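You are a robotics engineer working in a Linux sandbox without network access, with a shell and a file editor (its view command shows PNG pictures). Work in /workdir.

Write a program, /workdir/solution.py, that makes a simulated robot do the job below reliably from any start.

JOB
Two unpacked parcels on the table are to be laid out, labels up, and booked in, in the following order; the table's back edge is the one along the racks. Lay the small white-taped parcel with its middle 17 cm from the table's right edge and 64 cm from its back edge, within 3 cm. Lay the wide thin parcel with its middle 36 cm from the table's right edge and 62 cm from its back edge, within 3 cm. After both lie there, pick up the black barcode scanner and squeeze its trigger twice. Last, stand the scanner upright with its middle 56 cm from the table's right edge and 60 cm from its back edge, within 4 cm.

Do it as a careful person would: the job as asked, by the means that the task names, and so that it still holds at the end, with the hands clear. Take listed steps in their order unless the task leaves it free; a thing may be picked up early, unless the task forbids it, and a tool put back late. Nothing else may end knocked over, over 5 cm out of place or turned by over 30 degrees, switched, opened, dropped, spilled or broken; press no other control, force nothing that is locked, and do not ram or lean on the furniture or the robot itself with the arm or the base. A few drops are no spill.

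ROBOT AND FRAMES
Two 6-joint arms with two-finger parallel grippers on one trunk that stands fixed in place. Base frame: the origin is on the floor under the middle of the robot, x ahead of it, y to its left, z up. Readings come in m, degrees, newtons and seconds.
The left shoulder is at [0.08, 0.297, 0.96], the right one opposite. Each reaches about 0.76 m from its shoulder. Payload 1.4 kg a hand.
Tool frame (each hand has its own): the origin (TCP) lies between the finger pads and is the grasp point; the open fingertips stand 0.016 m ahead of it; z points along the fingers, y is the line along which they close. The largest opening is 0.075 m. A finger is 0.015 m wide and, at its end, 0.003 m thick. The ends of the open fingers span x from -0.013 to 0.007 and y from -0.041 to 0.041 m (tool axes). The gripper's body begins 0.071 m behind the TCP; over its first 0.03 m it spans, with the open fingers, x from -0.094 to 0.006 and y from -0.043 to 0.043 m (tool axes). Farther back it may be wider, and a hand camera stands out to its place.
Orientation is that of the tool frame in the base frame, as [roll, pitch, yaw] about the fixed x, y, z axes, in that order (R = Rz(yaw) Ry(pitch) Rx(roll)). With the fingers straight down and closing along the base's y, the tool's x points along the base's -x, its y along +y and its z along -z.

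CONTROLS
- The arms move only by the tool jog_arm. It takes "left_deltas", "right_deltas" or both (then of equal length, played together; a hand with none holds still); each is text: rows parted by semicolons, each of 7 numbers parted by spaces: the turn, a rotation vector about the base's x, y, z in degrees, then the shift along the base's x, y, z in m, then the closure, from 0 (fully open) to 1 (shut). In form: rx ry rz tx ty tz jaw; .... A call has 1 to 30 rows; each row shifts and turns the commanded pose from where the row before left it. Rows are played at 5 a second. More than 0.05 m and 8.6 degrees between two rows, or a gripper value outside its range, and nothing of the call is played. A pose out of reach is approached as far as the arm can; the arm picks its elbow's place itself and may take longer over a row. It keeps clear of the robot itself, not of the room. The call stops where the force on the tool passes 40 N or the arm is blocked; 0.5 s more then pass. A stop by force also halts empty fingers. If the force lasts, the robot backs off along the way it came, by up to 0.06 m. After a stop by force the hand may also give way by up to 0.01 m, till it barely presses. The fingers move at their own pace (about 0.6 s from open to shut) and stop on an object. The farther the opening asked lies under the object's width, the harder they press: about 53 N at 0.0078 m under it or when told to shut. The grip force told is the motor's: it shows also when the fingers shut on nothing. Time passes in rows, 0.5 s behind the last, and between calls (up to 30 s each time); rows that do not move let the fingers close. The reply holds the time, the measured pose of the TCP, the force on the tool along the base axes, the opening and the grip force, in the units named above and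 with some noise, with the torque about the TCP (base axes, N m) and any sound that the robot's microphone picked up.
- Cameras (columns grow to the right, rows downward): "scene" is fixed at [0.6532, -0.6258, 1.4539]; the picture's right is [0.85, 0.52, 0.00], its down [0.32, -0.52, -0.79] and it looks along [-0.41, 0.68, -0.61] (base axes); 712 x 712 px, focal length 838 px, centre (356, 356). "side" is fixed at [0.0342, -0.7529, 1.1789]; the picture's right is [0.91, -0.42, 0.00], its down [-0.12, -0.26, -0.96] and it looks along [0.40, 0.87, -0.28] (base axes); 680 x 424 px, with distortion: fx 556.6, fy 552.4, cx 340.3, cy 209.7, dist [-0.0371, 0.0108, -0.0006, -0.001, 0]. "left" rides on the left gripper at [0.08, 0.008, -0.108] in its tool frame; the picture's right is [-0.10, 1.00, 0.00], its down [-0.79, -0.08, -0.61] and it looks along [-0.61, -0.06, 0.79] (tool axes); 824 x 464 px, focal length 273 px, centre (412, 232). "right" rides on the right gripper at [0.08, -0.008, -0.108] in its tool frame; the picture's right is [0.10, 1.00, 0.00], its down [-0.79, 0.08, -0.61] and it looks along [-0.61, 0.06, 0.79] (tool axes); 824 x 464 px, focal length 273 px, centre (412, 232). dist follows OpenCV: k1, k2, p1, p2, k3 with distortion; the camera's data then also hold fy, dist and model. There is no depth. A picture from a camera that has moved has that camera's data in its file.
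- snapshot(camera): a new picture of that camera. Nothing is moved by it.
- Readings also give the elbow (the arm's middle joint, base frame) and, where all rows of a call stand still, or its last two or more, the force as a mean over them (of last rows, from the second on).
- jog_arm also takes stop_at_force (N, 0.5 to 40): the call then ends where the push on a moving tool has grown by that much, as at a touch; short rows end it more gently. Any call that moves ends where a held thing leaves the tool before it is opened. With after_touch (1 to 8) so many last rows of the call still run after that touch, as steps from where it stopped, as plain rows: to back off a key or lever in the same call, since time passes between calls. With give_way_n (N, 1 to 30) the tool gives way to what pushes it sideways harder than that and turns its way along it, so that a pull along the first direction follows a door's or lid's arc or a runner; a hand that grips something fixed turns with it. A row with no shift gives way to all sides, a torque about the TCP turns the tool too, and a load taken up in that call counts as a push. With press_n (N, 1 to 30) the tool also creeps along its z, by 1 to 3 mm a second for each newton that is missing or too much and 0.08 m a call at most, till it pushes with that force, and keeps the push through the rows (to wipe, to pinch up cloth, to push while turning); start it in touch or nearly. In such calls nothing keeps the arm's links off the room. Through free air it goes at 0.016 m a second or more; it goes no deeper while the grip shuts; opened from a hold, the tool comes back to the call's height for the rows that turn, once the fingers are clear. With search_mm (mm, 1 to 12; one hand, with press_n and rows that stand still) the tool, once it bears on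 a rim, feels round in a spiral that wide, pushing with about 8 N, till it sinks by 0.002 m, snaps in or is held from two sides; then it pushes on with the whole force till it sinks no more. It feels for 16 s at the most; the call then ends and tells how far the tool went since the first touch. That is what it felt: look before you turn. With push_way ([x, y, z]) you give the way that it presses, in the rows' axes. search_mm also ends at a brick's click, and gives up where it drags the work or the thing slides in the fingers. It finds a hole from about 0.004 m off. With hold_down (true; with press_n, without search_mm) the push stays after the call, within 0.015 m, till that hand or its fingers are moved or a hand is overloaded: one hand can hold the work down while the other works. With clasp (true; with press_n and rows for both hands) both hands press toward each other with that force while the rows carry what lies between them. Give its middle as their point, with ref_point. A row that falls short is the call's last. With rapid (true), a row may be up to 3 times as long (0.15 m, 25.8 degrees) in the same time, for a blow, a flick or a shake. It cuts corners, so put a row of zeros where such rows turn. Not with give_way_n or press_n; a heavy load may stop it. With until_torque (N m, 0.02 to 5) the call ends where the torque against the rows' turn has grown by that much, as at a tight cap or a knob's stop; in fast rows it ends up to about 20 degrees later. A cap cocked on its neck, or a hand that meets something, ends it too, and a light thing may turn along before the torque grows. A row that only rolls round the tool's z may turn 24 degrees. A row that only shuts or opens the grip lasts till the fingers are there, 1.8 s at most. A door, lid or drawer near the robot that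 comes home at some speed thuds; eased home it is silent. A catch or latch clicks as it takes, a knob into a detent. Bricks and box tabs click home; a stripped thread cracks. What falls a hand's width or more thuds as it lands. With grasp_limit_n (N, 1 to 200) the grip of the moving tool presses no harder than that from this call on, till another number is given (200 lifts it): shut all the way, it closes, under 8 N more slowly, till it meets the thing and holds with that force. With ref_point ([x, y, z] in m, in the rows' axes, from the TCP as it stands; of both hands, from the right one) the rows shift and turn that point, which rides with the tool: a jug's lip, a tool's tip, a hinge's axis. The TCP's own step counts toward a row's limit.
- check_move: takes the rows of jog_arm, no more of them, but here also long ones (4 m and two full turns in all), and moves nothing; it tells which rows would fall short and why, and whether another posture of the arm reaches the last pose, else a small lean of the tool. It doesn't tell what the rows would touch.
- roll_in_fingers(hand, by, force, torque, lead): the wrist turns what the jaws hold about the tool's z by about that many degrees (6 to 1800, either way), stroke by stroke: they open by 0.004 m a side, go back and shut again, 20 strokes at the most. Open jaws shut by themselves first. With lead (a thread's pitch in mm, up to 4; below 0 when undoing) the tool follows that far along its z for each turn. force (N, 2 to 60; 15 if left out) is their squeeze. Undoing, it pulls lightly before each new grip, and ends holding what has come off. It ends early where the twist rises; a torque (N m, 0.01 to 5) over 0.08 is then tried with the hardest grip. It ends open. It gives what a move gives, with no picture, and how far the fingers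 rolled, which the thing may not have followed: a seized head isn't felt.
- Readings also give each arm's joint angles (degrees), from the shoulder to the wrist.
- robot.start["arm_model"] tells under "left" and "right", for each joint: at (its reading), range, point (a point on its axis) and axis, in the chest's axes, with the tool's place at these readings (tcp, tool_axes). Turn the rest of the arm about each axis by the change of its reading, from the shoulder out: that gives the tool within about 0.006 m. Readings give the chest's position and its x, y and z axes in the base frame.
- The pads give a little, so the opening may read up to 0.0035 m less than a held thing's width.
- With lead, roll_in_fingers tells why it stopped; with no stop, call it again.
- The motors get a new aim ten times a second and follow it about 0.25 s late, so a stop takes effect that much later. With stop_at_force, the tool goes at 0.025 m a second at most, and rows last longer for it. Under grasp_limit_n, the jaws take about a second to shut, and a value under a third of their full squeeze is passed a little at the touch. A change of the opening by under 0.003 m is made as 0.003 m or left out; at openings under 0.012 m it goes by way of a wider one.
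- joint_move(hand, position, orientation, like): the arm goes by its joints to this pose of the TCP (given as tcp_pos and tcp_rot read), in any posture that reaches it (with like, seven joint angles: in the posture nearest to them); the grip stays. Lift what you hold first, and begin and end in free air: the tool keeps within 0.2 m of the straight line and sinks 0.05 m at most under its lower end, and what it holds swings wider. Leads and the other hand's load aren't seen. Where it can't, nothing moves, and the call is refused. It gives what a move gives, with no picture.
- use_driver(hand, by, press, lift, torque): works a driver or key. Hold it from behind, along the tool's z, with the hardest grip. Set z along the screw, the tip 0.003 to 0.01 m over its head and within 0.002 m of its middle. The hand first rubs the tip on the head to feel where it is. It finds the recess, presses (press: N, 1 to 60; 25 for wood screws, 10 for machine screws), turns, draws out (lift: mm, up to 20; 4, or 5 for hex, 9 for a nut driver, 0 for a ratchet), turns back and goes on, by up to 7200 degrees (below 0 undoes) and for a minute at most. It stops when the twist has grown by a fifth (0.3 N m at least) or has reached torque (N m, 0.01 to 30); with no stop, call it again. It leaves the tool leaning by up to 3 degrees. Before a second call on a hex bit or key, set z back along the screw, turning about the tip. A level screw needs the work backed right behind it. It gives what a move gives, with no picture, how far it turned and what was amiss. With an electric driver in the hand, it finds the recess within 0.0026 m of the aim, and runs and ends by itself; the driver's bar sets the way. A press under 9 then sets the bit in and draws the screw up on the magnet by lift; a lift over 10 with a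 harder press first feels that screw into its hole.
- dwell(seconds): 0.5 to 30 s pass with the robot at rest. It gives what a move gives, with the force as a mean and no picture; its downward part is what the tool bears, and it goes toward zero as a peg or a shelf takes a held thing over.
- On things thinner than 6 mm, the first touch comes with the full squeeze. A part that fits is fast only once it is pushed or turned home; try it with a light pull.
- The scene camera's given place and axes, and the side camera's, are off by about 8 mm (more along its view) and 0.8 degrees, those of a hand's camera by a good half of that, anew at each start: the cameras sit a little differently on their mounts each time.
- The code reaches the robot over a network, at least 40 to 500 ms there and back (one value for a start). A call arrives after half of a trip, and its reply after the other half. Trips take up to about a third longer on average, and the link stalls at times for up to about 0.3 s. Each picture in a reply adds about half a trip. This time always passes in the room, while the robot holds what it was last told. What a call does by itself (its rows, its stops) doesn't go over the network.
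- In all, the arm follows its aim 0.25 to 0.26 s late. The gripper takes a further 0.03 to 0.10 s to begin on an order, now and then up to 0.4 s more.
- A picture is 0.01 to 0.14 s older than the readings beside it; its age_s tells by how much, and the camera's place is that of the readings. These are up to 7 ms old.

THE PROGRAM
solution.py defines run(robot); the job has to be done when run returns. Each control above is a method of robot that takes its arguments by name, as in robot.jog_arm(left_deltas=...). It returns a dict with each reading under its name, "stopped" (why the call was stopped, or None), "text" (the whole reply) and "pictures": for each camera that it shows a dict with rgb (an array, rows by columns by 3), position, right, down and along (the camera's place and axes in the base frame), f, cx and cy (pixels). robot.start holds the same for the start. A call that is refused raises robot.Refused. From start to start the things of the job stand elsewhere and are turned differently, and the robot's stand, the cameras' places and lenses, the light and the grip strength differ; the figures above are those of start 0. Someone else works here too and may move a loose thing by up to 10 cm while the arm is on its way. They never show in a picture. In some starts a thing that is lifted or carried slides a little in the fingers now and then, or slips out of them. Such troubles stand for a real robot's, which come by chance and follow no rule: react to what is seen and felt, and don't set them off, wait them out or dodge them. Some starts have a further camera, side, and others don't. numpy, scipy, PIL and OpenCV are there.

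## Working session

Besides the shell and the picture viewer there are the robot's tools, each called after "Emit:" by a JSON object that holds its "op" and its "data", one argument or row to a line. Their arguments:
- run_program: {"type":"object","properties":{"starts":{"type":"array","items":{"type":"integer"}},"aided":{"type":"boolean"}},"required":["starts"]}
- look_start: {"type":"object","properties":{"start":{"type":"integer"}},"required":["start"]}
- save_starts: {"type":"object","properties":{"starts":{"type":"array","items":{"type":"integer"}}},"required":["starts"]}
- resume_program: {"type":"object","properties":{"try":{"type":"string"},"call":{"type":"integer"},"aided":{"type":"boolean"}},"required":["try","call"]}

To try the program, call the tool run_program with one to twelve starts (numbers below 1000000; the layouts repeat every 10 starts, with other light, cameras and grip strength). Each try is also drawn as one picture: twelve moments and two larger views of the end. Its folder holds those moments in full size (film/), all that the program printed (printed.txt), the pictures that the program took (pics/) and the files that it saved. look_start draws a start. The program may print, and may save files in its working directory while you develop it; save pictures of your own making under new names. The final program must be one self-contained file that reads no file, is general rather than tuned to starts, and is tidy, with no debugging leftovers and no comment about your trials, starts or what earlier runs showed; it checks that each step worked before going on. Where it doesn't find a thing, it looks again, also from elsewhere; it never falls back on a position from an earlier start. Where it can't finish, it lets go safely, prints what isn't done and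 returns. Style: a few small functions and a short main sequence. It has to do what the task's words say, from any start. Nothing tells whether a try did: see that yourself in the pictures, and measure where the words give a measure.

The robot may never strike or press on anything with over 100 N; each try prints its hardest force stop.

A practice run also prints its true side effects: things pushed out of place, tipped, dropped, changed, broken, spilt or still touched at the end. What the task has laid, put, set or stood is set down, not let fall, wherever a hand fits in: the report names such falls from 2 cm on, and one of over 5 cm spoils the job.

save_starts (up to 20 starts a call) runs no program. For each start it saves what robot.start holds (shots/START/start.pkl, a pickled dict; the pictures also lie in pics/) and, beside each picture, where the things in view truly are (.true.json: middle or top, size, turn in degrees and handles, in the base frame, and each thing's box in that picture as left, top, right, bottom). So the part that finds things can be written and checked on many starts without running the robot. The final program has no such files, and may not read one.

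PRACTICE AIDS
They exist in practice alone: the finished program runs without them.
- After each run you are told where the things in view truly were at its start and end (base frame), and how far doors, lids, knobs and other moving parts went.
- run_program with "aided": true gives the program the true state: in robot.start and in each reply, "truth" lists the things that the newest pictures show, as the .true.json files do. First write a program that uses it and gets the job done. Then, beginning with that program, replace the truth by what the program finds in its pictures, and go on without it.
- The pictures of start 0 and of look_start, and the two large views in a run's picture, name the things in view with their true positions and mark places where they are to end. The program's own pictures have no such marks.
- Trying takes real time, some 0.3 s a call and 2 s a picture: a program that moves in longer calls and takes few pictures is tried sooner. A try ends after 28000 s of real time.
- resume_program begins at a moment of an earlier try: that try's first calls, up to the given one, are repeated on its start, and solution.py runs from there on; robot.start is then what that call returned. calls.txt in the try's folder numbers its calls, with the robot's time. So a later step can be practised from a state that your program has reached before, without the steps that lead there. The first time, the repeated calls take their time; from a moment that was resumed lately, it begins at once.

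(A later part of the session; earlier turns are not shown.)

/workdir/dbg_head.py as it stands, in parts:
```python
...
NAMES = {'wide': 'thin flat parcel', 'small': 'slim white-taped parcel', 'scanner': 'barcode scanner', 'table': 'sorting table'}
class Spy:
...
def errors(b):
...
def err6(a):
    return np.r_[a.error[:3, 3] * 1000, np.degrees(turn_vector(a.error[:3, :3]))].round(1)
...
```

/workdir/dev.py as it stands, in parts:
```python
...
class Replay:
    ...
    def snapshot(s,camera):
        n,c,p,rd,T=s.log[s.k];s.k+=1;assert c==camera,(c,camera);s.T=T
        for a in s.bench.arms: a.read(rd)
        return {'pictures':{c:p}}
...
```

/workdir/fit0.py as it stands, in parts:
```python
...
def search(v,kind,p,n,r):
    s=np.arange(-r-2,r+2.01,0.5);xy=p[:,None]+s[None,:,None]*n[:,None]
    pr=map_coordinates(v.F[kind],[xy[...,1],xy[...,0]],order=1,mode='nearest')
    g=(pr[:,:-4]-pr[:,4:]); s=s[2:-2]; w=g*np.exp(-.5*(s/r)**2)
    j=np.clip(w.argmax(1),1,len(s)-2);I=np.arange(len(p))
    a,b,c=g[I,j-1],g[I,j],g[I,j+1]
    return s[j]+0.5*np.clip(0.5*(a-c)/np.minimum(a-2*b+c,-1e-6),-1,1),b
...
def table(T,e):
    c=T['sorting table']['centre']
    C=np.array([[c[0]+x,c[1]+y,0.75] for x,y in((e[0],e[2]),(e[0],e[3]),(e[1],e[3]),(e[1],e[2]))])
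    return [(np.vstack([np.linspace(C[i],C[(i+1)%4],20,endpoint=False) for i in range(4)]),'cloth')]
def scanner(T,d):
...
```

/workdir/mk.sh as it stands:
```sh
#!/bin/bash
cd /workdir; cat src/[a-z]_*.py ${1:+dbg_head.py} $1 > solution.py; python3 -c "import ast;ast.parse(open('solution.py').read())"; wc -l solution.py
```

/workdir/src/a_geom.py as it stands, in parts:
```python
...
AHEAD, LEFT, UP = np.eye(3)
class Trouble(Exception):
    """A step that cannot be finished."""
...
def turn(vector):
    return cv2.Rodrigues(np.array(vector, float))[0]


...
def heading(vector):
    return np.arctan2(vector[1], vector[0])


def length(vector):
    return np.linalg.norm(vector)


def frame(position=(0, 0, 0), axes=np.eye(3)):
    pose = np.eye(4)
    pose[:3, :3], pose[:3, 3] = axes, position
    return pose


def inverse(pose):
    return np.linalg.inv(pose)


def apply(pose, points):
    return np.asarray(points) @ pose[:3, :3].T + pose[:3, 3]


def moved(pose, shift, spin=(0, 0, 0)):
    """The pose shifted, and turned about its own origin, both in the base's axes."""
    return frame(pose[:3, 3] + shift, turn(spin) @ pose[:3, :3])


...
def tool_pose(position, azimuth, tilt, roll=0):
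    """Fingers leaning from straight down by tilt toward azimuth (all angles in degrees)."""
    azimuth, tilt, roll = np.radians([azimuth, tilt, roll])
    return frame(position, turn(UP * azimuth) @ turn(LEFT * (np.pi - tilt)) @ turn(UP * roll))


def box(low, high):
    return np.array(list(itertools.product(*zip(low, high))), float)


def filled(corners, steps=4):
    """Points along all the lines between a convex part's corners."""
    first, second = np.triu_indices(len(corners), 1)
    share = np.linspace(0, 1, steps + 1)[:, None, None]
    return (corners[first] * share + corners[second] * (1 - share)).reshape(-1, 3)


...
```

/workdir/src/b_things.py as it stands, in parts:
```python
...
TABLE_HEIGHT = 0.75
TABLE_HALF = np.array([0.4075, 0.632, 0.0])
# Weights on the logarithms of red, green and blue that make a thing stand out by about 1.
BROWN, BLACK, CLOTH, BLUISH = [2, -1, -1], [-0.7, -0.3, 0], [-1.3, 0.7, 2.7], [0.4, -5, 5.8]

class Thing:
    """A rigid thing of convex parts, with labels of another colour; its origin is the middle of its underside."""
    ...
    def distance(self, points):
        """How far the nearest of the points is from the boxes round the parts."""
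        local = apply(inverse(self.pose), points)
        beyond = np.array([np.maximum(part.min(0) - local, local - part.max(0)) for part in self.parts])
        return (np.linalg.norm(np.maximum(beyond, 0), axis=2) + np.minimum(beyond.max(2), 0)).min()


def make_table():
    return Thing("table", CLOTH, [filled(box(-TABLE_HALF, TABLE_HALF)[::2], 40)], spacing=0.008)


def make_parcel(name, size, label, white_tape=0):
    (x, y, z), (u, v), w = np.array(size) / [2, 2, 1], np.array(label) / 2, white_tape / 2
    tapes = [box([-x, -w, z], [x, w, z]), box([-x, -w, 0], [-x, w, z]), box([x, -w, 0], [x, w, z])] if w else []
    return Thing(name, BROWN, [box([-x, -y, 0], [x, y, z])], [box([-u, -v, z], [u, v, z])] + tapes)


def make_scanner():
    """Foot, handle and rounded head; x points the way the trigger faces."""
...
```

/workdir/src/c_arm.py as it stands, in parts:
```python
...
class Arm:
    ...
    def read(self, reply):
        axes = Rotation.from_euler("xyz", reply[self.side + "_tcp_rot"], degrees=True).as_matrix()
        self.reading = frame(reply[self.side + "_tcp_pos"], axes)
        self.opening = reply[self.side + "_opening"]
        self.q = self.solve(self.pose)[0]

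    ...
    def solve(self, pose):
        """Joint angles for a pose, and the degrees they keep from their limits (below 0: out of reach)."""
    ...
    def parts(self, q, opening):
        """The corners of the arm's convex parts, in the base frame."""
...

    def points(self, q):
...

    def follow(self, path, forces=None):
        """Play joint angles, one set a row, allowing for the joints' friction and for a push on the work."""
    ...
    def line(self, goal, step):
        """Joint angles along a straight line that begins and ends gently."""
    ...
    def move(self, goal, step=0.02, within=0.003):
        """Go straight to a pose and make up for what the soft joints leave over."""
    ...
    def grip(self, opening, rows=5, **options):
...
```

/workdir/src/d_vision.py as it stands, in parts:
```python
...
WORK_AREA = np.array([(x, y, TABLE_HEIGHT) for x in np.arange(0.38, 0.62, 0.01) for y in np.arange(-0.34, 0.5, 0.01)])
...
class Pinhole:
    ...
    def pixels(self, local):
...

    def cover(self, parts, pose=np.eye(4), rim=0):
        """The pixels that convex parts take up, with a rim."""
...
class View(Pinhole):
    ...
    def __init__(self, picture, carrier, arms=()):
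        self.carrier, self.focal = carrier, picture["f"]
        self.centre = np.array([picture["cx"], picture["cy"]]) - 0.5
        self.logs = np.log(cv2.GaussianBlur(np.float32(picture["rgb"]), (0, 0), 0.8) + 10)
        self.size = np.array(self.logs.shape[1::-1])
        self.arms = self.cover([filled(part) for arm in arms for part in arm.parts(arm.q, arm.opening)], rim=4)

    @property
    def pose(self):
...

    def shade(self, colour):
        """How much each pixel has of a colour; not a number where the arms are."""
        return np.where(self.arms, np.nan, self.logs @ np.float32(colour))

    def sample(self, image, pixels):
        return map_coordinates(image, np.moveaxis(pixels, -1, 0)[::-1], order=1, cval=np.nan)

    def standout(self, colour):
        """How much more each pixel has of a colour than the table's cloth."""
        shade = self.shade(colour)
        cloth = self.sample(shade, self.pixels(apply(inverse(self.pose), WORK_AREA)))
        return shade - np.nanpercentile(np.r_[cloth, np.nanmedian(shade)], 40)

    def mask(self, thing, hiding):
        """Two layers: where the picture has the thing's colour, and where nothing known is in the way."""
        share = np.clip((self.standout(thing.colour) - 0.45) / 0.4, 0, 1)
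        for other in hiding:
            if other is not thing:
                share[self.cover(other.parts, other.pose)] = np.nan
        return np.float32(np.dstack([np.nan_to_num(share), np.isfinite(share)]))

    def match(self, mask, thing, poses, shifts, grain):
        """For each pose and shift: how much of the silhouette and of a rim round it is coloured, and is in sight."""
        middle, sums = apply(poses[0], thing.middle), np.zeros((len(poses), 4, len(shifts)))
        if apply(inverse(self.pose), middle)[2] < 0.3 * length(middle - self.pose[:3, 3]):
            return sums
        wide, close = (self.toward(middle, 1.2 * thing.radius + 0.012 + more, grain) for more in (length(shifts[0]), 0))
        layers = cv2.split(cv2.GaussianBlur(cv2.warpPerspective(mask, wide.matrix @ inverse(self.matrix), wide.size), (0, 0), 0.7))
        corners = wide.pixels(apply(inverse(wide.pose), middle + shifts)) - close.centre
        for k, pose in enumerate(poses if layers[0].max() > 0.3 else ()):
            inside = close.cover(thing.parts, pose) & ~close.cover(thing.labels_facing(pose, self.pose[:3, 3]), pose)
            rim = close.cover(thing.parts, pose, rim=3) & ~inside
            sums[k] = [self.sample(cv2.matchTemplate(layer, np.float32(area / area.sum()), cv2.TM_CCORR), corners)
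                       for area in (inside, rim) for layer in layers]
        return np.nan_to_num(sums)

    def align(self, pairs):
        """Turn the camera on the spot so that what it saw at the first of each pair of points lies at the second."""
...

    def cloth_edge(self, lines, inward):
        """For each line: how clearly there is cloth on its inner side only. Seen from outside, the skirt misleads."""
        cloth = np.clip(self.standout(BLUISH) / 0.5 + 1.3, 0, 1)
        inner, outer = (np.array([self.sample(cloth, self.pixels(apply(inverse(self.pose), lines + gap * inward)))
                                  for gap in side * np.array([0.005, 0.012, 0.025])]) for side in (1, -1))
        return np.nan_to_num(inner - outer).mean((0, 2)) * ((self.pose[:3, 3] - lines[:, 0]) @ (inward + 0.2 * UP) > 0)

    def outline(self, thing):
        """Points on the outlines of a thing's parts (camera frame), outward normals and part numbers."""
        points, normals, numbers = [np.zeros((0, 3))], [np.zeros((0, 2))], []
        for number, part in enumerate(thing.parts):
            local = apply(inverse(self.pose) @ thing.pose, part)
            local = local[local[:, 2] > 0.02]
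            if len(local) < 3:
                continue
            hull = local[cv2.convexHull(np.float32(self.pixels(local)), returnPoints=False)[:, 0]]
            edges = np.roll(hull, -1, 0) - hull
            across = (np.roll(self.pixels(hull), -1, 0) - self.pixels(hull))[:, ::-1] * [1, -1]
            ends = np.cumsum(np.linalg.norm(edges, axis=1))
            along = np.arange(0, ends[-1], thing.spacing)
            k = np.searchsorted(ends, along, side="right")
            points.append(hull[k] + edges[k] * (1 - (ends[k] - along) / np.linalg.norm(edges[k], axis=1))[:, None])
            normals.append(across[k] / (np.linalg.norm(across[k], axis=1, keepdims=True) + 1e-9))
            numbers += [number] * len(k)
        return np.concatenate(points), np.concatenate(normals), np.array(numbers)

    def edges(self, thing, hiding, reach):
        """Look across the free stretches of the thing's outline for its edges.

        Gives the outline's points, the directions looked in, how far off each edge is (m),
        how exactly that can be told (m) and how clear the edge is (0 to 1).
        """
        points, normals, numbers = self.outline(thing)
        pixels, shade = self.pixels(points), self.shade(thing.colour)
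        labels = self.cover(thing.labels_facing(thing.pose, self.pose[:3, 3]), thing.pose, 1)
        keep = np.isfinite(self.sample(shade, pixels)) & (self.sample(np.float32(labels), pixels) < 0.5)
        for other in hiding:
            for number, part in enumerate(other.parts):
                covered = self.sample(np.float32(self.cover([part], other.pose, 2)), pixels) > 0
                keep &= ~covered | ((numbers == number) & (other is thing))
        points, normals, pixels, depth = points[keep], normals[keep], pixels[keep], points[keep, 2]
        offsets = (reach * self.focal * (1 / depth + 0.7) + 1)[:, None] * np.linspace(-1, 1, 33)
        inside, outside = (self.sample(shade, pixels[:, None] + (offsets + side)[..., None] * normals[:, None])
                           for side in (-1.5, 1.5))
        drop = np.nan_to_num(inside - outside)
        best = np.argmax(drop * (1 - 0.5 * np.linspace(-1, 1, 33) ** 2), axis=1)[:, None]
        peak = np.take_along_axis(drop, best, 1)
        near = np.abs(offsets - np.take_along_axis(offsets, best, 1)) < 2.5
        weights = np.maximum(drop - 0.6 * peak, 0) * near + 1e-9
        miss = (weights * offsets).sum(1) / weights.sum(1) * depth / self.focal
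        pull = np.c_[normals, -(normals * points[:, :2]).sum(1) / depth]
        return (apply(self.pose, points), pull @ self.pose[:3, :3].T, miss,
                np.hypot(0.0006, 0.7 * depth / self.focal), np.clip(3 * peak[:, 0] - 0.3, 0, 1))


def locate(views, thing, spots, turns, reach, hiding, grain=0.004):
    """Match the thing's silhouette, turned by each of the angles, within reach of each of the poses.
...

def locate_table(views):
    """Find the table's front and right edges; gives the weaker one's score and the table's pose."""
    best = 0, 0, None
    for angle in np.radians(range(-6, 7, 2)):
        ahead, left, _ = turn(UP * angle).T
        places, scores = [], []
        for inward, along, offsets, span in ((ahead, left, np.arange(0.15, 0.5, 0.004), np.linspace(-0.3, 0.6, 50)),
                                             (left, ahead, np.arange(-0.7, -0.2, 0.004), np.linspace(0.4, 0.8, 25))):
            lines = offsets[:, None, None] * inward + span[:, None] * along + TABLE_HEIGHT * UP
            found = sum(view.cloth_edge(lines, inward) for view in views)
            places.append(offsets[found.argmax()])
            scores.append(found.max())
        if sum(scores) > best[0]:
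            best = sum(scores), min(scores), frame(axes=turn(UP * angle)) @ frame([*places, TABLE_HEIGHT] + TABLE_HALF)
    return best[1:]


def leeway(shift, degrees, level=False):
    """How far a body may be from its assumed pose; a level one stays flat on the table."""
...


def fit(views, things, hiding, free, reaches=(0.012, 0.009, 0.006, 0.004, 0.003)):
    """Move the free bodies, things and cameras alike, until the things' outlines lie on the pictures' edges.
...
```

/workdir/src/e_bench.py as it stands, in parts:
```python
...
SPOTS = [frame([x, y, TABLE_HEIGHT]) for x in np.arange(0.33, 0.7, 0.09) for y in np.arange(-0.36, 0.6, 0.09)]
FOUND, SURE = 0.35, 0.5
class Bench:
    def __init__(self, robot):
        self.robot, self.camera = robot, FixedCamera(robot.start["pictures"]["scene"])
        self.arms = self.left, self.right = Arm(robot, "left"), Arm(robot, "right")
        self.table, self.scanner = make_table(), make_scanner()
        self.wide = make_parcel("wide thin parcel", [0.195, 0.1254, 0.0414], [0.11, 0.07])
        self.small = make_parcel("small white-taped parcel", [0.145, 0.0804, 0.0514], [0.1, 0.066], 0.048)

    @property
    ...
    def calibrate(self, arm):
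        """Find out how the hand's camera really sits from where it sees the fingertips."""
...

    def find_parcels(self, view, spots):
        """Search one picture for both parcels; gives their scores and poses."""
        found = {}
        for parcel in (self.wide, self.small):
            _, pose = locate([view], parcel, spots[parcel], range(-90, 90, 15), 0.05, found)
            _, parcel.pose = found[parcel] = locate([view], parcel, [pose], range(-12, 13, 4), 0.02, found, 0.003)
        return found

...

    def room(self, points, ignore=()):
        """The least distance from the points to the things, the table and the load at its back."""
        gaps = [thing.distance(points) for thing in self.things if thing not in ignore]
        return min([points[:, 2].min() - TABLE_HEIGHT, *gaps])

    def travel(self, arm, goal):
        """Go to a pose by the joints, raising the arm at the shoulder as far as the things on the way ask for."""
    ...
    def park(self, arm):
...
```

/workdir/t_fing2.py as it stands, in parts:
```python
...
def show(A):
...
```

```bash
cd /workdir; python3 - <<'E'
s=open('src/b_things.py').read()
s=s.replace("BROWN, BLACK, CLOTH, BLUISH = [2, -1, -1], [-0.7, -0.3, 0], [-1.3, 0.7, 2.7], [0.4, -5, 5.8]","COLOURS = BROWN, BLACK, CLOTH, BLUISH = (2, -1, -1), (-0.7, -0.3, 0), (-1.3, 0.7, 2.7), (0.4, -5, 5.8)")
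open('src/b_things.py','w').write(s)
s=open('src/d_vision.py').read()
a=s.index('    def shade(');b=s.index('    def mask(')
s=s[:a]+'''    def sample(self, image, pixels):
        return map_coordinates(image, np.moveaxis(pixels, -1, 0)[::-1], order=1, cval=np.nan)

    def at(self, image, points):
        return self.sample(image, self.pixels(apply(inverse(self.pose), points)))

    def standout(self, colour):
        """How much more each pixel has of a colour than the table's cloth; not a number where the arms are."""
        shade = np.where(self.arms, np.nan, self.logs @ np.float32(colour))
        return shade - np.nanpercentile(np.r_[self.at(shade, WORK_AREA), np.nanmedian(shade)], 40)

'''+s[b:]
s=s.replace('''for part in arm.parts(arm.q, arm.opening)], rim=4)
''','''for part in arm.parts(arm.q, arm.opening)], rim=4)
        self.shade = {colour: self.standout(colour) for colour in COLOURS}
''')
s=s.replace("self.standout(thing.colour) - 0.45","self.shade[thing.colour] - 0.45").replace("self.shade(thing.colour)","self.shade[thing.colour]")
a=s.index('    def cloth_edge(');b=s.index('    def outline(')
s=s[:a]+'''    def cloth_edge(self, lines, inward):
        """For each line: how clearly the table's top ends there."""
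        gaps = np.array([0.004, 0.01, 0.02])[:, None, None, None] * inward
        inner, outer = self.at(self.shade[CLOTH], lines + gaps), self.at(self.shade[CLOTH], lines - gaps)
        on_top = np.clip(self.at(self.shade[BLUISH], lines + gaps) / 0.5 + 1.3, 0, 1) * np.clip(inner / 0.4 + 1.5, 0, 1)
        return np.nan_to_num(on_top * np.clip((inner - outer) / 0.4, -1, 1)).mean((0, 2))

'''+s[b:]
s=s.replace("rim = close.cover(thing.parts, pose, rim=3) & ~inside","rim = close.cover(thing.parts, pose, rim=round(0.013 / grain)) & ~inside")
s=s.replace("1.2 * thing.radius + 0.012 + more","1.1 * thing.radius + 0.015 + more")
s=s.replace("if layers[0].max() > 0.3 else ()","if layers[0].sum() * grain ** 2 > 0.0005 else ()")
s=s.replace('''def locate_table(''','''def search(views, thing, spots, hiding):
    """Locate a thing round the spots in any turn, first roughly and then finely."""
    _, rough = locate(views, thing, spots, range(0, 180 if thing.labels else 360, 15), 0.049, hiding, 0.007)
    return locate(views, thing, [rough], range(-12, 13, 4) if thing.labels else range(0, 360, 6), 0.018, hiding, 0.003)


def locate_table(''')
open('src/d_vision.py','w').write(s)

s=open('src/e_bench.py').read()
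a=s.index('    def find_parcels');b=s.index('    def room(')
s=s[:a]+'''    def find_parcels(self, view):
        """Search one picture for both parcels; gives their scores and poses."""
        found = {}
        for parcel in self.parcels:
            _, parcel.pose = found[parcel] = search([view], parcel, SPOTS, found)
        return found

    def line_up(self, views):
        """Find the parcels in each picture by itself, and correct the cameras until they agree."""
        sights = [self.find_parcels(view) for view in views]
        best = max(sights, key=lambda found: min(score for score, _ in found.values()))
        for view, found in zip(views, sights):
            view.align([(apply(pose, parcel.middle), apply(best[parcel][1], parcel.middle))
                        for parcel, (score, pose) in found.items() if score > FOUND])
        for parcel in self.parcels:
            parcel.pose = best[parcel][1]
        free = {self.camera: leeway(0.008, 1.2), **dict.fromkeys(self.arms, leeway(0.008, 3)),
                **dict.fromkeys(self.parcels, leeway(0.05, 10, level=True))}
        fit(views, self.parcels, self.parcels, free, (0.02, 0.015, 0.012, 0.009, 0.006, 0.004))
        return free

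    def survey(self):
        """Find everything afresh, and with it how far each camera is off; from other places if need be."""
        for tilt, apart in ((8, 0.25), (15, 0.3), (4, 0.2), (20, 0.25)):
            for arm in self.arms:
                self.park(arm)
            views = [self.view(self.camera)]
            for arm in self.arms:
                self.travel(arm, tool_pose([0.3 + 0.003 * tilt, apart * arm.sign, 1.02], -tilt * arm.sign, tilt))
            views += [self.view(arm) for arm in self.arms]
            free = self.line_up(views)
            edges, self.table.pose = locate_table(views)
            score, self.scanner.pose = search(views, self.scanner, SPOTS, self.parcels)
            free.update(dict.fromkeys([self.table, self.scanner], leeway(0.03, 5, level=True)))
            shares = fit(views, [self.table, *self.things], self.things, free)
            print('SURVEY', round(edges, 2), round(score, 2), np.round(list(shares.values()), 2)); self.views = views
            if edges > 0.6 and score > FOUND and min(shares.values()) > 0.6:
                return
            self.table.pose = self.wide.pose = self.small.pose = self.scanner.pose = None
        raise Trouble("the table, the parcels and the scanner are not all to be seen")

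    def look(self, *arms):
        """Bring the poses of the things and of these hands up to date; gives the things that were seen."""
        views, seen = [self.view(carrier) for carrier in (self.camera, *arms)], []
        for thing in self.things:
            score, pose = locate(views, thing, [thing.pose], range(-10, 11, 5), 0.028, self.things)
            near = score
            if score < SURE:
                spots = [moved(thing.pose, [x, y, 0]) for x in (-0.09, 0, 0.09) for y in (-0.09, 0, 0.09)]
                farther = search(views, thing, spots, self.things)
                score, pose = farther if farther[0] > max(FOUND, score) + 0.08 else (score, pose)
            print('   ', thing.name[:5], f'{near:.2f} {score:.2f}', end='')
            if score > FOUND:
                thing.pose = pose
                seen.append(thing)
        free = {**dict.fromkeys(arms, leeway(0.005, 1.5)), **dict.fromkeys(seen, leeway(0.02, 10, level=True))}
        shares = fit(views, [self.table, *seen], self.things, free)
        print('   ', np.round(list(shares.values()), 2)); self.views = views
        return [thing for thing in seen if shares[thing] > 0.5]

'''+s[b:]
s=s.replace('''        self.wide = make_parcel("wide thin parcel", [0.195, 0.1254, 0.0414], [0.11, 0.07])
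        self.small = make_parcel("small white-taped parcel", [0.145, 0.0804, 0.0514], [0.1, 0.066], 0.048)
''','''        self.parcels = self.wide, self.small = (
            make_parcel("wide thin parcel", [0.195, 0.1254, 0.0414], [0.11, 0.07]),
            make_parcel("small white-taped parcel", [0.145, 0.0804, 0.0514], [0.1, 0.066], white_tape=0.048))
''')
s=s.replace('''        return min([points[:, 2].min() - TABLE_HEIGHT, *gaps])
''','''        if self.table.pose is not None:
            self.load.pose = self.table.pose
            gaps.append(self.load.distance(points))
        return min([points[:, 2].min() - TABLE_HEIGHT, *gaps])

    def spot(self, from_right, from_back):
        return apply(self.table.pose, [TABLE_HALF[0] - from_back, from_right - TABLE_HALF[1], 0])
''')
s=s.replace('''make_table(), make_scanner()
''','''make_table(), make_scanner()
        self.load = Thing("mail sack", None, [box([-0.04, -0.25, 0], [0.4, 0.35, 0.3])])
''')
open('src/e_bench.py','w').write(s)
E
cat > src/f_slide.py <<'E'


# ---------------------------------------------------------------- sliding things

TIP = np.array([0.001, 0, 0.016])


def next_leg(bench, thing, goal):
    """The shift that starts the thing on the shortest way of two straight legs that rubs against nothing."""
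    start, body = thing.place * [1, 1, 0], apply(thing.pose, np.concatenate([filled(part, 8) for part in thing.parts]))
    way = goal * [1, 1, 0] - start

    def gap(shift):
        return min(other.distance(body + shift) for other in bench.things if other is not thing)

    def free(first, last):
        return all(gap(first + share * (last - first)) > needed for share in np.linspace(0, 1, 9))

    needed, steps = min(0.02, gap(0) - 0.002, gap(way) - 0.002), np.arange(-0.24, 0.25, 0.02)
    if gap(way) < 0:
        raise Trouble(f"something stands where the {thing.name} is to go")
    corners = [way] + [np.array([x, y, 0]) for x in steps for y in steps if np.hypot(x, y) > 0.015]
    for corner in sorted(corners, key=lambda corner: length(corner) + 1.01 * length(way - corner)):
        x, y, _ = apply(inverse(bench.table.pose), start + corner) + TABLE_HALF
        if 0.07 < x < 0.33 and y > 0.1 and free(0, corner) and free(corner, way):
            return corner
    raise Trouble(f"there is no free way for the {thing.name}")


def pressing_pose(bench, thing, point, shift, tilts, rolls):
    """The arm and pose in which shut fingertips can best bear on a point and draw it along."""
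    choices = []
    for arm, tilt, roll, aside in itertools.product(bench.arms, tilts, rolls, (0, -20, 20, -40, 40)):
        pose = tool_pose(point, np.degrees(heading(point + shift / 2 - arm.base)) + aside, tilt, roll) @ frame(-TIP)
        poses = pose, moved(pose, shift), moved(pose, 0.05 * UP), moved(pose, shift + 0.05 * UP)
        margin = arm.margin(*poses)
        if margin > 2:
            hand = [arm.points(arm.solve(each)[0]) for each in poses]
            room = min(bench.room(points, [thing]) for points in hand)
            choices.append((min(margin, 10) + 600 * min(room, 0.035) - 0.15 * tilt - 0.05 * abs(aside)
                            + 3 * (arm is bench.busy), room, arm, pose))
    choices = [choice for choice in choices if choice[1] > 0.008]
    if not choices:
        raise Trouble(f"no hand can get at the {thing.name}")
    return max(choices, key=lambda choice: choice[0])[2:]


def draw(arm, pose, shift, push, drag):
    """Press down at a pose, move along the table with the friction allowed for, ease off and lift."""
    arm.move(moved(pose, 0.012 * UP), 0.012, 0.004)
    down, along = -push * UP, drag * shift / length(shift)
    arm.follow([arm.solve(pose)[0]] * 6, np.linspace(0, 1, 7)[1:, None] * down)
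    path = arm.line(moved(arm.pose, shift), 0.02)
    arm.follow([arm.q] * 3 + path, [down + along * min(k / 3, 1) for k in range(1, len(path) + 4)])
    arm.follow([arm.q] * 8, [share * down + share ** 2 * along for share in np.linspace(1, 0, 9)[1:]])
    arm.move(moved(arm.pose, 0.05 * UP), within=0.01)


def slide(bench, parcel, goal, push):
    """Slide a parcel to the goal stroke by stroke, looking before and after each."""
    for _ in range(12):
        if length((goal - parcel.place)[:2]) < 0.008:
            return
        shift = next_leg(bench, parcel, goal)
        shift *= min(1.12, 0.15 / length(shift))
        before = parcel.place
        point = before + parcel.middle[2] * UP - 0.02 * shift / length(shift)
        arm, pose = pressing_pose(bench, parcel, point, shift, (22, 30, 38, 46), [0])
        bench.take(arm, opening=0)
        bench.travel(arm, moved(pose, 0.05 * UP))
        bench.sight(parcel, arm)
        if length(parcel.place - before) < 0.01:
            print('STROKE', parcel.name[:5], arm.side, shift, np.degrees(arm.q).round(), errors(bench), err6(arm))
            draw(arm, moved(pose, parcel.place - before), shift, push, 0.55 * (push + 1.5))
            parcel.pose = moved(parcel.pose, 0.88 * shift)
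            bench.sight(parcel, arm)
            print('   moved', parcel.place - before, errors(bench), err6(arm))
    raise Trouble(f"the {parcel.name} does not come to its place")
E
python3 - <<'E'
s=open('/workdir/src/e_bench.py').read()
s=s.replace('''    def room(''','''    def sight(self, thing, arm):
        """Look for a thing with this hand, from higher up and at last everywhere if it does not show."""
        if thing in self.look(arm):
            return
        pose = arm.pose
        self.park(arm)
        if thing not in self.look():
            self.survey()
        self.take(arm)

    def room(''')
s+='''
    def take(self, arm, opening=None):
        """Make this the working arm, with the other one out of the way."""
        for other in self.arms:
            if other is not arm and other.pose[1, 3] * other.sign < 0.5:
                self.park(other)
        if opening is not None and abs(arm.opening - opening) > 0.003:
            arm.grip(opening)
        self.busy = arm
'''
s=s.replace('''        self.table, self.scanner = make''','''        self.busy = self.right
        self.table, self.scanner = make''')
open('/workdir/src/e_bench.py','w').write(s)
E
cat > x2.py <<'E'
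def run(robot):
    robot=Spy(robot);b=Bench(robot)
    try:
        for arm in b.arms:
            arm.move(moved(arm.pose,UP*(1.02-arm.pose[2,3])),within=0.01);b.park(arm);b.calibrate(arm)
        t=time.process_time()
        b.survey();print(errors(b),time.process_time()-t)
        slide(b,b.small,b.spot(.17,.64),9)
        slide(b,b.wide,b.spot(.36,.62),11)
        b.park(b.busy);b.look()
        T=robot.T;c=np.array(T['sorting table']['centre'][:2])
        print('RESULT',[(np.array(T[NAMES[k]]['centre'][:2])-(c+[.408-v,u-.635]))*1000 for k,u,v in(('small',.17,.64),('wide',.36,.62))],time.process_time()-t)
    except Trouble as e: print('TROUBLE',e)
    finally: pickle.dump(robot.log,open('log.pkl','wb'))
E
./mk.sh x2.py
```

```text
777 solution.py
```

Emit:
{"op": "run_program", "data": {
  "starts": [0,1,4],
  "aided": true
}}

```text
start 0: the program ran to its end; ended at 272 s after 193 calls; force stops 2, the hardest at 40 N; side effects: none; picture: runs/012_start0/film.png
truly, at the start (base frame, m): slim white-taped parcel middle [0.489, 0.018, 0.777], turned 0.0 degrees; sorting table middle [0.674, 0.27, 0.375], turned -90.0 degrees; thin flat parcel middle [0.434, 0.138, 0.772], turned 0.0 degrees; barcode scanner middle [0.449, 0.277, 0.846], turned -79.0 degrees; barcode scanner trigger middle [0.416, 0.27, 0.875], turned to -0.0 degrees (shut 0.0, open 12.0)
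truly, at the end (base frame, m): slim white-taped parcel middle [0.449, -0.196, 0.777], turned 0.0 degrees; sorting table middle [0.674, 0.27, 0.375], turned -90.0 degrees; thin flat parcel middle [0.47, -0.005, 0.772], turned 1.0 degrees; barcode scanner middle [0.449, 0.277, 0.846], turned -79.0 degrees; barcode scanner trigger middle [0.416, 0.27, 0.875], turned to -0.0 degrees (shut 0.0, open 12.0)
truly, parts that move: barcode scanner trigger turns from 0 (shut) to 12 (open) degrees: -0 at the start, -0 to -0 on the way, -0 at the end
.   3.1  2.1 -1.1  0.9]
    wide  0.72 0.72    small 0.64 0.64    scann 0.59 0.59    [0.84 0.96 0.88 0.85]
STROKE wide  right [-0.009   0.0048  0.    ] [ 33.  48. -25.  47.   3.  -3.] wide [1 6] 0.4 | small [1 6] 0.0 | scanner [1 3] 0.4 | table [0 7] 0.3 [-3.6  7.8  3.2  2.  -1.1  0.7]
    wide  0.72 0.72    small 0.64 0.64    scann 0.59 0.59    [0.83 0.96 0.89 0.86]
   moved [-0.      0.0001  0.    ] wide [1 6] 0.4 | small [1 6] -0.0 | scanner [0 3] 0.4 | table [0 7] 0.3 [-3.3  4.7  3.5  2.1 -1.   0.9]
    wide  0.72 0.72    small 0.64 0.64    scann 0.58 0.58    [0.83 0.96 0.89 0.84]
STROKE wide  right [-0.009   0.0047  0.    ] [ 33.  47. -25.  46.   3.  -3.] wide [1 6] 0.4 | small [1 6] 0.0 | scanner [1 3] 0.6 | table [0 7] 0.3 [-3.7  8.1  3.   2.  -1.1  0.7]
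    wide  0.71 0.71    small 0.64 0.64    scann 0.59 0.59    [0.82 0.96 0.89 0.85]
   moved [-0.0001  0.0001  0.    ] wide [1 6] 0.4 | small [1 6] 0.1 | scanner [0 4] 0.9 | table [0 7] 0.3 [-3.2  5.3  3.5  2.  -1.   0.9]
    wide  0.72 0.72    small 0.64 0.64    scann 0.58 0.58    [0.84 0.96 0.89 0.85]
STROKE wide  right [-0.0089  0.0045  0.    ] [ 33.  48. -25.  47.   2.  -3.] wide [1 6] 0.4 | small [1 6] 0.0 | scanner [1 3] 0.6 | table [0 7] 0.3 [-3.9  7.3  3.2  1.9 -1.1  0.8]
    wide  0.71 0.71    small 0.64 0.64    scann 0.59 0.59    [0.83 0.96 0.89 0.83]
   moved [0.     0.0001 0.    ] wide [1 6] 0.4 | small [1 6] 0.0 | scanner [1 3] 0.8 | table [0 7] 0.3 [-3.1  7.2  3.3  2.  -1.1  0.8]
    wide  0.73 0.73    small 0.64 0.64    scann 0.59 0.59    [0.83 0.96 0.88 0.85]
STROKE wide  right [-0.0089  0.0044  0.    ] [ 33.  48. -25.  46.   3.  -2.] wide [1 6] 0.4 | small [1 6] -0.0 | scanner [1 3] 0.4 | table [0 7] 0.3 [-3.5  8.1  3.3  2.  -1.1  0.6]
    wide  0.72 0.72    small 0.65 0.65    scann 0.60 0.60    [0.83 0.96 0.89 0.85]
   moved [-0.0001  0.0001  0.    ] wide [1 5] 0.5 | small [1 6] 0.0 | scanner [1 3] 0.8 | table [0 7] 0.3 [-3.   7.7  3.7  2.  -1.1  0.7]
    wide  0.73 0.73    small 0.64 0.64    scann 0.58 0.58    [0.84 0.96 0.89 0.86]
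STROKE wide  right [-0.0088  0.0042  0.    ] [ 33.  48. -25.  47.   3.  -3.] wide [1 5] 0.4 | small [1 6] 0.0 | scanner [1 3] 0.4 | table [0 7] 0.3 [-3.8  8.   2.9  1.9 -1.1  0.7]
    wide  0.71 0.71    small 0.64 0.64    scann 0.60 0.60    [0.84 0.96 0.89 0.84]
   moved [-0.      0.0002  0.    ] wide [1 6] 0.4 | small [1 6] -0.0 | scanner [1 3] 0.9 | table [0 7] 0.3 [-2.8  7.6  3.8  2.  -1.   0.7]
TROUBLE the wide thin parcel does not come to its place

start 1: the program ran to its end; ended at 232 s after 137 calls; force stops 2, the hardest at 40 N; side effects: none; picture: runs/012_start1/film.png
truly, at the start (base frame, m): slim white-taped parcel middle [0.403, -0.161, 0.777], turned 0.0 degrees; sorting table middle [0.724, 0.22, 0.375], turned -90.0 degrees; thin flat parcel middle [0.432, 0.045, 0.772], turned 0.0 degrees; barcode scanner middle [0.452, 0.193, 0.846], turned -173.0 degrees; barcode scanner trigger middle [0.448, 0.226, 0.875], turned to -0.0 degrees (shut 0.0, open 12.0)
truly, at the end (base frame, m): slim white-taped parcel middle [0.495, -0.243, 0.777], turned 0.0 degrees; sorting table middle [0.724, 0.22, 0.375], turned -90.0 degrees; thin flat parcel middle [0.515, -0.056, 0.772], turned 0.0 degrees; barcode scanner middle [0.452, 0.193, 0.846], turned -173.0 degrees; barcode scanner trigger middle [0.448, 0.226, 0.875], turned to -0.0 degrees (shut 0.0, open 12.0)
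truly, parts that move: barcode scanner trigger turns from 0 (shut) to 12 (open) degrees: -0 at the start, -0 to -0 on the way, -0 at the end
0.5  0.7]
    wide  0.71 0.71    small 0.49 0.49    scann 0.63 0.63    [0.76 0.93 0.85 0.92]
   moved [-0.0007  0.0012  0.    ] wide [4 4] 0.3 | small [4 4] -0.0 | scanner [4 3] -0.3 | table [3 4] 0.0 [-2.7  1.8  5.3  1.3 -0.5  0.9]
    wide  0.71 0.71    small 0.49 0.49    scann 0.63 0.63    [0.75 0.92 0.87 0.92]
STROKE wide  right [-0.0116  0.0125  0.    ] [ 25.  50. -29.  47.   2.  -2.] wide [4 4] 0.5 | small [4 4] -0.2 | scanner [4 3] -0.4 | table [3 4] 0.0 [-2.6  4.8  4.8  1.1 -0.5  0.6]
    wide  0.71 0.71    small 0.49 0.49    scann 0.63 0.63    [0.74 0.94 0.85 0.93]
   moved [-0.0003  0.0003  0.    ] wide [3 4] 0.4 | small [4 4] -0.1 | scanner [4 3] -0.3 | table [3 4] 0.0 [-2.7  2.   5.1  1.3 -0.5  0.8]
    wide  0.72 0.72    small 0.49 0.49    scann 0.63 0.63    [0.76 0.92 0.87 0.92]
STROKE wide  right [-0.0113  0.0122  0.    ] [ 25.  50. -29.  48.   2.  -2.] wide [3 4] 0.6 | small [4 4] -0.1 | scanner [4 3] -0.3 | table [3 4] 0.0 [-2.8  4.7  4.8  1.1 -0.5  0.5]
    wide  0.71 0.71    small 0.51 0.51    scann 0.63 0.63    [0.75 0.94 0.87 0.92]
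   moved [0.0001 0.0003 0.    ] wide [3 5] 0.4 | small [4 4] -0.1 | scanner [4 3] -0.3 | table [3 4] 0.0 [-2.5  1.9  5.1  1.3 -0.5  0.8]
    wide  0.71 0.71    small 0.49 0.49    scann 0.62 0.62    [0.77 0.91 0.88 0.92]
STROKE wide  right [-0.0113  0.0119  0.    ] [ 25.  50. -29.  47.   2.  -2.] wide [4 5] 0.4 | small [4 4] -0.2 | scanner [4 3] -0.4 | table [3 4] 0.0 [-2.8  4.8  4.4  1.1 -0.5  0.6]
    wide  0.71 0.71    small 0.49 0.49    scann 0.62 0.62    [0.75 0.92 0.86 0.92]
   moved [-0.0001  0.0002  0.    ] wide [3 5] 0.4 | small [4 4] -0.1 | scanner [4 3] -0.3 | table [3 4] 0.0 [-2.7  1.5  5.1  1.4 -0.6  0.9]
    wide  0.71 0.71    small 0.49 0.49    scann 0.63 0.63    [0.75 0.92 0.86 0.92]
STROKE wide  right [-0.0112  0.0117  0.    ] [ 25.  50. -29.  48.   2.  -2.] wide [3 5] 0.5 | small [4 4] -0.1 | scanner [4 3] -0.3 | table [3 4] 0.0 [-2.5  4.8  4.8  1.1 -0.5  0.6]
BLOCKED right stopped in row 3 (right hand): the force on the tool passed its limit at 40 N (the readings are from after the stop); the commanded pose is now the measured one []
    wide  0.72 0.72    small 0.50 0.50    scann 0.63 0.63    [0.75 0.94 0.86 0.92]
   moved [-0.0063  0.0067  0.    ] wide [3 5] 0.6 | small [4 4] -0.1 | scanner [4 3] -0.3 | table [3 4] 0.0 [-2.8  3.1  5.1  1.2 -0.6  0.7]
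    wide  0.68 0.68    small 0.45 0.45    scann 0.56 0.56    [0.66 0.94 0.85 0.94]
RESULT [array([3., 2.]), array([ 3., -1.])] 36.625995631

start 4: the program ran to its end; ended at 296 s after 187 calls; force stops 1, the hardest at 40 N; side effects: none; picture: runs/012_start4/film.png
truly, at the start (base frame, m): slim white-taped parcel middle [0.342, 0.032, 0.777], turned 0.0 degrees; sorting table middle [0.674, 0.22, 0.375], turned -90.0 degrees; thin flat parcel middle [0.45, 0.159, 0.772], turned 0.0 degrees; barcode scanner middle [0.494, 0.279, 0.846], turned 95.0 degrees; barcode scanner trigger middle [0.527, 0.282, 0.875], turned to -0.0 degrees (shut 0.0, open 12.0)
truly, at the end (base frame, m): slim white-taped parcel middle [0.448, -0.244, 0.777], turned 7.0 degrees; sorting table middle [0.674, 0.22, 0.375], turned -90.0 degrees; thin flat parcel middle [0.467, -0.046, 0.772], turned 0.0 degrees; barcode scanner middle [0.494, 0.279, 0.846], turned 95.0 degrees; barcode scanner trigger middle [0.527, 0.282, 0.875], turned to -0.0 degrees (shut 0.0, open 12.0)
truly, parts that move: barcode scanner trigger turns from 0 (shut) to 12 (open) degrees: -0 at the start, -0 to -0 on the way, -0 at the end
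 [0.91 0.94 0.87 0.88]
STROKE wide  right [-0.0055 -0.0088  0.    ] [ 31.  48. -26.  52.   1.   0.] wide [0 3] -1.6 | small [-6  3] -1.2 | scanner [8 0] -0.3 | table [ 7 -3] -1.4 [-4.6 13.2 -0.7  0.2 -6.  -2.1]
    wide  0.71 0.71    small 0.55 0.55    scann 0.66 0.66    [0.92 0.96 0.84 0.9 ]
   moved [ 0.0003 -0.0002  0.    ] wide [0 3] -1.4 | small [-5  3] -1.0 | scanner [8 1] -0.3 | table [ 7 -3] -1.4 [-4.6 15.3  0.2 -0.  -5.9 -2.6]
    wide  0.72 0.72    small 0.55 0.55    scann 0.67 0.67    [0.91 0.95 0.86 0.88]
STROKE wide  right [-0.0059 -0.0085  0.    ] [ 31.  48. -26.  52.   1.   1.] wide [0 3] -1.5 | small [-6  2] -1.2 | scanner [8 0] -0.2 | table [ 7 -3] -1.4 [-4.4 15.5 -0.3  0.1 -6.  -2.4]
    wide  0.70 0.70    small 0.56 0.56    scann 0.68 0.68    [0.91 0.94 0.88 0.89]
   moved [-0.0004  0.      0.    ] wide [-1  4] -1.6 | small [-5  3] -0.7 | scanner [8 0] -0.3 | table [ 7 -3] -1.4 [-3.5 15.6 -0.4  0.1 -5.9 -2.3]
    wide  0.71 0.71    small 0.53 0.53    scann 0.68 0.68    [0.91 0.94 0.87 0.88]
STROKE wide  right [-0.0054 -0.0086  0.    ] [ 31.  48. -26.  51.   1.   0.] wide [0 4] -1.5 | small [-5  3] -1.1 | scanner [8 0] -0.2 | table [ 7 -3] -1.4 [-4.3 15.3 -0.4  0.2 -6.  -2.4]
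    wide  0.71 0.71    small 0.56 0.56    scann 0.68 0.68    [0.92 0.96 0.84 0.89]
   moved [ 0.0004 -0.0002  0.    ] wide [0 3] -1.4 | small [-5  3] -1.1 | scanner [8 0] -0.2 | table [ 7 -3] -1.4 [-4.2 15.5  0.   0.  -5.9 -2.6]
    wide  0.72 0.72    small 0.55 0.55    scann 0.66 0.66    [0.91 0.93 0.87 0.87]
STROKE wide  right [-0.0059 -0.0084  0.    ] [ 31.  48. -25.  51.   0.   1.] wide [0 4] -1.6 | small [-6  2] -1.2 | scanner [8 0] -0.3 | table [ 7 -3] -1.4 [-4.5 13.5 -0.5  0.1 -5.9 -2.1]
    wide  0.70 0.70    small 0.56 0.56    scann 0.67 0.67    [0.91 0.95 0.84 0.89]
   moved [-0.0003  0.0001  0.    ] wide [-1  4] -1.6 | small [-5  3] -1.0 | scanner [8 0] -0.3 | table [ 7 -3] -1.4 [-4.3 16.  -0.2  0.1 -5.9 -2.4]
    wide  0.70 0.70    small 0.55 0.55    scann 0.66 0.66    [0.91 0.95 0.87 0.88]
STROKE wide  right [-0.0056 -0.0085  0.    ] [ 31.  48. -26.  51.   1.   0.] wide [0 3] -1.6 | small [-6  2] -1.2 | scanner [8 0] -0.2 | table [ 7 -3] -1.4 [-4.5 12.9 -0.3  0.2 -6.  -2.1]
    wide  0.70 0.70    small 0.56 0.56    scann 0.66 0.66    [0.92 0.94 0.84 0.89]
   moved [ 0.0003 -0.0003  0.    ] wide [0 3] -1.5 | small [-5  3] -1.1 | scanner [8 1] -0.3 | table [ 7 -3] -1.4 [-4.3 15.6 -0.1 -0.1 -5.9 -2.7]
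TROUBLE the wide thin parcel does not come to its place
```

```bash
cd /workdir; for n in 0 1 4; do echo == $n; grep -v "^    wide" runs/012_start$n/printed.txt | cut -c1-75 | head -24; done; grep -n -i "stop" runs/012_start1/calls.txt | cut -c1-200 | head; sed -n 20,34p runs/012_start1/calls.txt | cut -c1-220
```

```text
== 0
SURVEY 0.91 0.71 [0.85 0.96 0.83 0.96]
wide [0 6] 0.1 | small [0 6] 0.2 | scanner [0 6] 0.2 | table [0 7] 0.3 17.9
STROKE small right [-0.032  -0.1466  0.    ] [ 35.  54. -38.  51.  19. -36.
   moved [-0.0256 -0.1444  0.    ] wide [-1  7] -0.3 | small [1 5] 0.5 | sc
STROKE small right [-0.0225 -0.0729  0.    ] [25. 30.  2. 34.  0.  2.] wide
   moved [-0.0134 -0.07    0.    ] wide [0 6] 0.4 | small [1 5] 0.2 | scann
STROKE small right [-0.0074  0.0055  0.    ] [12. 24. 11. 34.  2. -2.] wide
   moved [-0.0004  0.      0.    ] wide [1 5] 0.5 | small [1 5] 0.0 | scann
STROKE wide  right [ 0.0296 -0.1471  0.    ] [51. 45. -9.  9. -2.  4.] wide
BLOCKED right stopped in row 6 (right hand): the arm was blocked (hand on s
BLOCKED right stopped in row 13 (right hand): the force on the tool passed 
   moved [-0.0009  0.0001  0.    ] wide [0 6] 0.2 | small [1 6] -0.1 | scan
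STROKE wide  right [ 0.0304 -0.1469  0.    ] [52. 45. -9.  8. -3.  4.] wide
BLOCKED right stopped in row 2 (right hand): the force on the tool passed i
   moved [ 0.0093 -0.0588  0.    ] wide [0 6] 0.9 | small [1 6] -0.0 | scan
STROKE wide  right [ 0.0219 -0.0902  0.    ] [ 46.  58. -44.  54.   0.   2.
   moved [ 0.028  -0.0851  0.    ] wide [0 6] 0.2 | small [1 6] -0.1 | scan
STROKE wide  right [-0.0095  0.0052  0.    ] [ 33.  48. -25.  46.   3.  -3.
   moved [-0.0001 -0.      0.    ] wide [0 6] 0.4 | small [1 6] -0.0 | scan
STROKE wide  right [-0.0094  0.0052  0.    ] [ 33.  48. -24.  46.   3.  -2.
   moved [-0.0001  0.0001  0.    ] wide [1 6] 0.4 | small [1 6] -0.0 | scan
STROKE wide  right [-0.0093  0.0051  0.    ] [ 33.  47. -25.  46.   3.  -3.
   moved [-0.0001  0.0001  0.    ] wide [1 6] 0.4 | small [1 6] -0.0 | scan
STROKE wide  right [-0.0092  0.005   0.    ] [ 33.  48. -25.  47.   3.  -2.
== 1
SURVEY 1.42 0.67 [0.81 0.95 0.82 0.94]
wide [3 4] 0.0 | small [3 3] 0.3 | scanner [3 3] -0.2 | table [3 4] 0.0 17.
STROKE small right [ 0.0994 -0.0897  0.    ] [25. 14. 26. 29. -2.  7.] wide
   moved [ 0.109  -0.0896  0.    ] wide [3 4] 0.1 | small [3 4] 0.9 | scann
STROKE small right [-0.0226  0.0107  0.    ] [ 5. 36. -7. 40.  2. -2.] wide
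   moved [-0.0162  0.0083  0.    ] wide [3 4] 0.1 | small [3 4] -0.2 | scan
STROKE wide  right [ 0.089  -0.1085  0.    ] [ 46.  47. -24.  47.  -9.  26.
BLOCKED right stopped in row 3 (right hand): the force on the tool passed i
   moved [ 0.0913 -0.1104  0.    ] wide [4 5] 0.2 | small [4 4] -0.1 | scan
STROKE wide  right [-0.0133  0.0151  0.    ] [ 24.  51. -32.  49.   2.  -3.
   moved [-0.0005  0.0005  0.    ] wide [4 4] 0.2 | small [4 4] 0.0 | scann
STROKE wide  right [-0.0127  0.0145  0.    ] [ 24.  50. -29.  48.   2.  -3.
   moved [-0.0004  0.0006  0.    ] wide [3 4] 0.3 | small [4 4] -0.1 | scan
STROKE wide  right [-0.0123  0.0138  0.    ] [ 24.  50. -29.  48.   2.  -2.
   moved [-0.0007  0.0012  0.    ] wide [4 4] 0.3 | small [4 4] -0.0 | scan
STROKE wide  right [-0.0116  0.0125  0.    ] [ 25.  50. -29.  47.   2.  -2.
   moved [-0.0003  0.0003  0.    ] wide [3 4] 0.4 | small [4 4] -0.1 | scan
STROKE wide  right [-0.0113  0.0122  0.    ] [ 25.  50. -29.  48.   2.  -2.
   moved [0.0001 0.0003 0.    ] wide [3 5] 0.4 | small [4 4] -0.1 | scanner
STROKE wide  right [-0.0113  0.0119  0.    ] [ 25.  50. -29.  47.   2.  -2.
   moved [-0.0001  0.0002  0.    ] wide [3 5] 0.4 | small [4 4] -0.1 | scan
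STROKE wide  right [-0.0112  0.0117  0.    ] [ 25.  50. -29.  48.   2.  -2.
BLOCKED right stopped in row 3 (right hand): the force on the tool passed i
   moved [-0.0063  0.0067  0.    ] wide [3 5] 0.6 | small [4 4] -0.1 | scan
== 4
SURVEY 1.35 0.64 [0.93 0.96 0.93 0.89]
wide [5 3] -1.2 | small [1 6] -1.5 | scanner [8 2] -1.2 | table [ 7 -3] -1.
STROKE small right [ 0.048  -0.1421  0.    ] [-70.   6.  -2.  83.  -1.  -2.
   moved [ 0.0508 -0.1329  0.    ] wide [5 3] -1.4 | small [-2  5] -2.1 | s
STROKE small right [ 0.0426 -0.1438  0.    ] [33. 21. 16. 36. -3. 11.] wide
   moved [ 0.0486 -0.1461  0.    ] wide [5 4] -1.4 | small [-6  2] -1.2 | s
STROKE wide  right [ 0.0047 -0.1499  0.    ] [ 50.  57. -32.  25.  -2.   6.
BLOCKED right stopped in row 6 (right hand): the arm was blocked (hand on s
   moved [ 0.0012 -0.0016  0.    ] wide [6 3] -0.7 | small [-6  3] -1.2 | s
STROKE wide  right [ 0.0039 -0.1499  0.    ] [ 50.  55. -27.  21.  -2.   6.
BLOCKED right stopped in row 6 (right hand): the arm was blocked (hand on s
   moved [-0.0003 -0.0012  0.    ] wide [6 3] -1.0 | small [-6  3] -1.2 | s
STROKE wide  right [ 0.0042 -0.1499  0.    ] [ 50.  65. -50.  43.  -1.   7.
BLOCKED right stopped in row 2 (right hand): the force on the tool passed i
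BLOCKED right stopped in row 17 (right hand): the arm was blocked (hand on 
   moved [ 0.006  -0.1245  0.    ] wide [3 3] -1.3 | small [-6  3] -1.2 | s
STROKE wide  right [-0.0002 -0.0957  0.    ] [ 40.  57. -41.  57.   1.   5.
   moved [ 0.0051 -0.0771  0.    ] wide [0 3] -1.3 | small [-5  3] -0.9 | s
STROKE wide  right [-0.0059 -0.0094  0.    ] [ 31.  48. -24.  50.   1.   1.
   moved [-0.0001 -0.0001  0.    ] wide [0 3] -1.6 | small [-5  3] -1.1 | s
STROKE wide  right [-0.0058 -0.0093  0.    ] [ 31.  48. -26.  51.   1.   0.
   moved [ 0.0002 -0.0004  0.    ] wide [0 3] -1.4 | small [-5  3] -1.0 | s
STROKE wide  right [-0.006  -0.0089  0.    ] [ 31.  48. -26.  51.   1.   1.
   moved [-0.0005 -0.0001  0.    ] wide [-1  3] -1.6 | small [-5  3] -0.7 |
20 54.2 s jog_arm
21 55.3 s jog_arm
22 57.5 s jog_arm
23 62.1 s jog_arm
24 63.0 s jog_arm
25 63.3 s snapshot
26 63.7 s snapshot
27 65.9 s jog_arm
28 67.9 s jog_arm
29 71.4 s jog_arm
30 74.0 s jog_arm
31 75.6 s jog_arm
32 75.9 s snapshot
33 76.3 s snapshot
34 79.7 s jog_arm
```

```bash
cd /workdir; grep -h BLOCKED runs/012_start*/printed.txt | cut -c1-230
```

```text
BLOCKED right stopped in row 6 (right hand): the arm was blocked (hand on something outside); the commanded pose is now the measured one []
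BLOCKED right stopped in row 13 (right hand): the force on the tool passed its limit at 40 N (the readings are from after the stop); the commanded pose is now the measured one []
BLOCKED right stopped in row 2 (right hand): the force on the tool passed its limit at 40 N (the readings are from after the stop); the commanded pose is now the measured one []
BLOCKED right stopped in row 3 (right hand): the force on the tool passed its limit at 40 N (the readings are from after the stop); the commanded pose is now the measured one []
BLOCKED right stopped in row 3 (right hand): the force on the tool passed its limit at 40 N (the readings are from after the stop); the commanded pose is now the measured one []
BLOCKED right stopped in row 6 (right hand): the arm was blocked (hand on something outside); the commanded pose is now the measured one []
BLOCKED right stopped in row 6 (right hand): the arm was blocked (hand on something outside); the commanded pose is now the measured one []
BLOCKED right stopped in row 2 (right hand): the force on the tool passed its limit at 40 N (the readings are from after the stop); the commanded pose is now the measured one []
BLOCKED right stopped in row 17 (right hand): the arm was blocked (hand on something outside); the commanded pose is now the measured one []
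```

```bash
cd /workdir; cat > x3.py <<'E'
def true_pose(b,T):
    for k,nm in NAMES.items():
        o=T[nm];th=getattr(b,k);th.pose=frame([*o['centre'][:2],.75],turn(UP*np.radians(o['yaw']-90 if k=='scanner' else 0 if k=='table' else o['yaw'])))
        if k=='scanner': th.pose=th.pose@frame([-th.middle[0],0,0])
def run(robot):
    robot=Spy(robot);b=Bench(robot);true_pose(b,robot.T)
    for arm in b.arms: b.park(arm)
    R=b.right;R.grip(0);old=R.play;log=[]
    def play(rows,**k):
        old(rows,**k);log.append(f"{len(rows)}:{np.round(robot.last['right_contact_force']).astype(int)}{'STOP' if robot.last['stopped'] else ''}")
    R.play=play
    th=b.wide;d=np.array([0.085,-0.06,0])
    for push in(11,9,7,5):
      for s in(1,-1):
        shift=s*d;before=th.place;point=before+th.middle[2]*UP-0.02*shift/length(shift)
        pose=tool_pose(point,np.degrees(heading(point+shift/2-R.base)),25,0)@frame(-TIP)
        b.travel(R,moved(pose,0.05*UP));log.clear();p0=R.pose[:3,3]
        draw(R,pose,shift,push,0.55*(push+1.5));robot.snapshot(camera='right');robot.snapshot(camera='scene');true_pose(b,robot.T)
        print(push,s,(th.place-before)[:2],(R.pose[:3,3]-p0)[:2],np.degrees(R.q).round(),*log)
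E
./mk.sh x3.py
```

```text
782 solution.py
```

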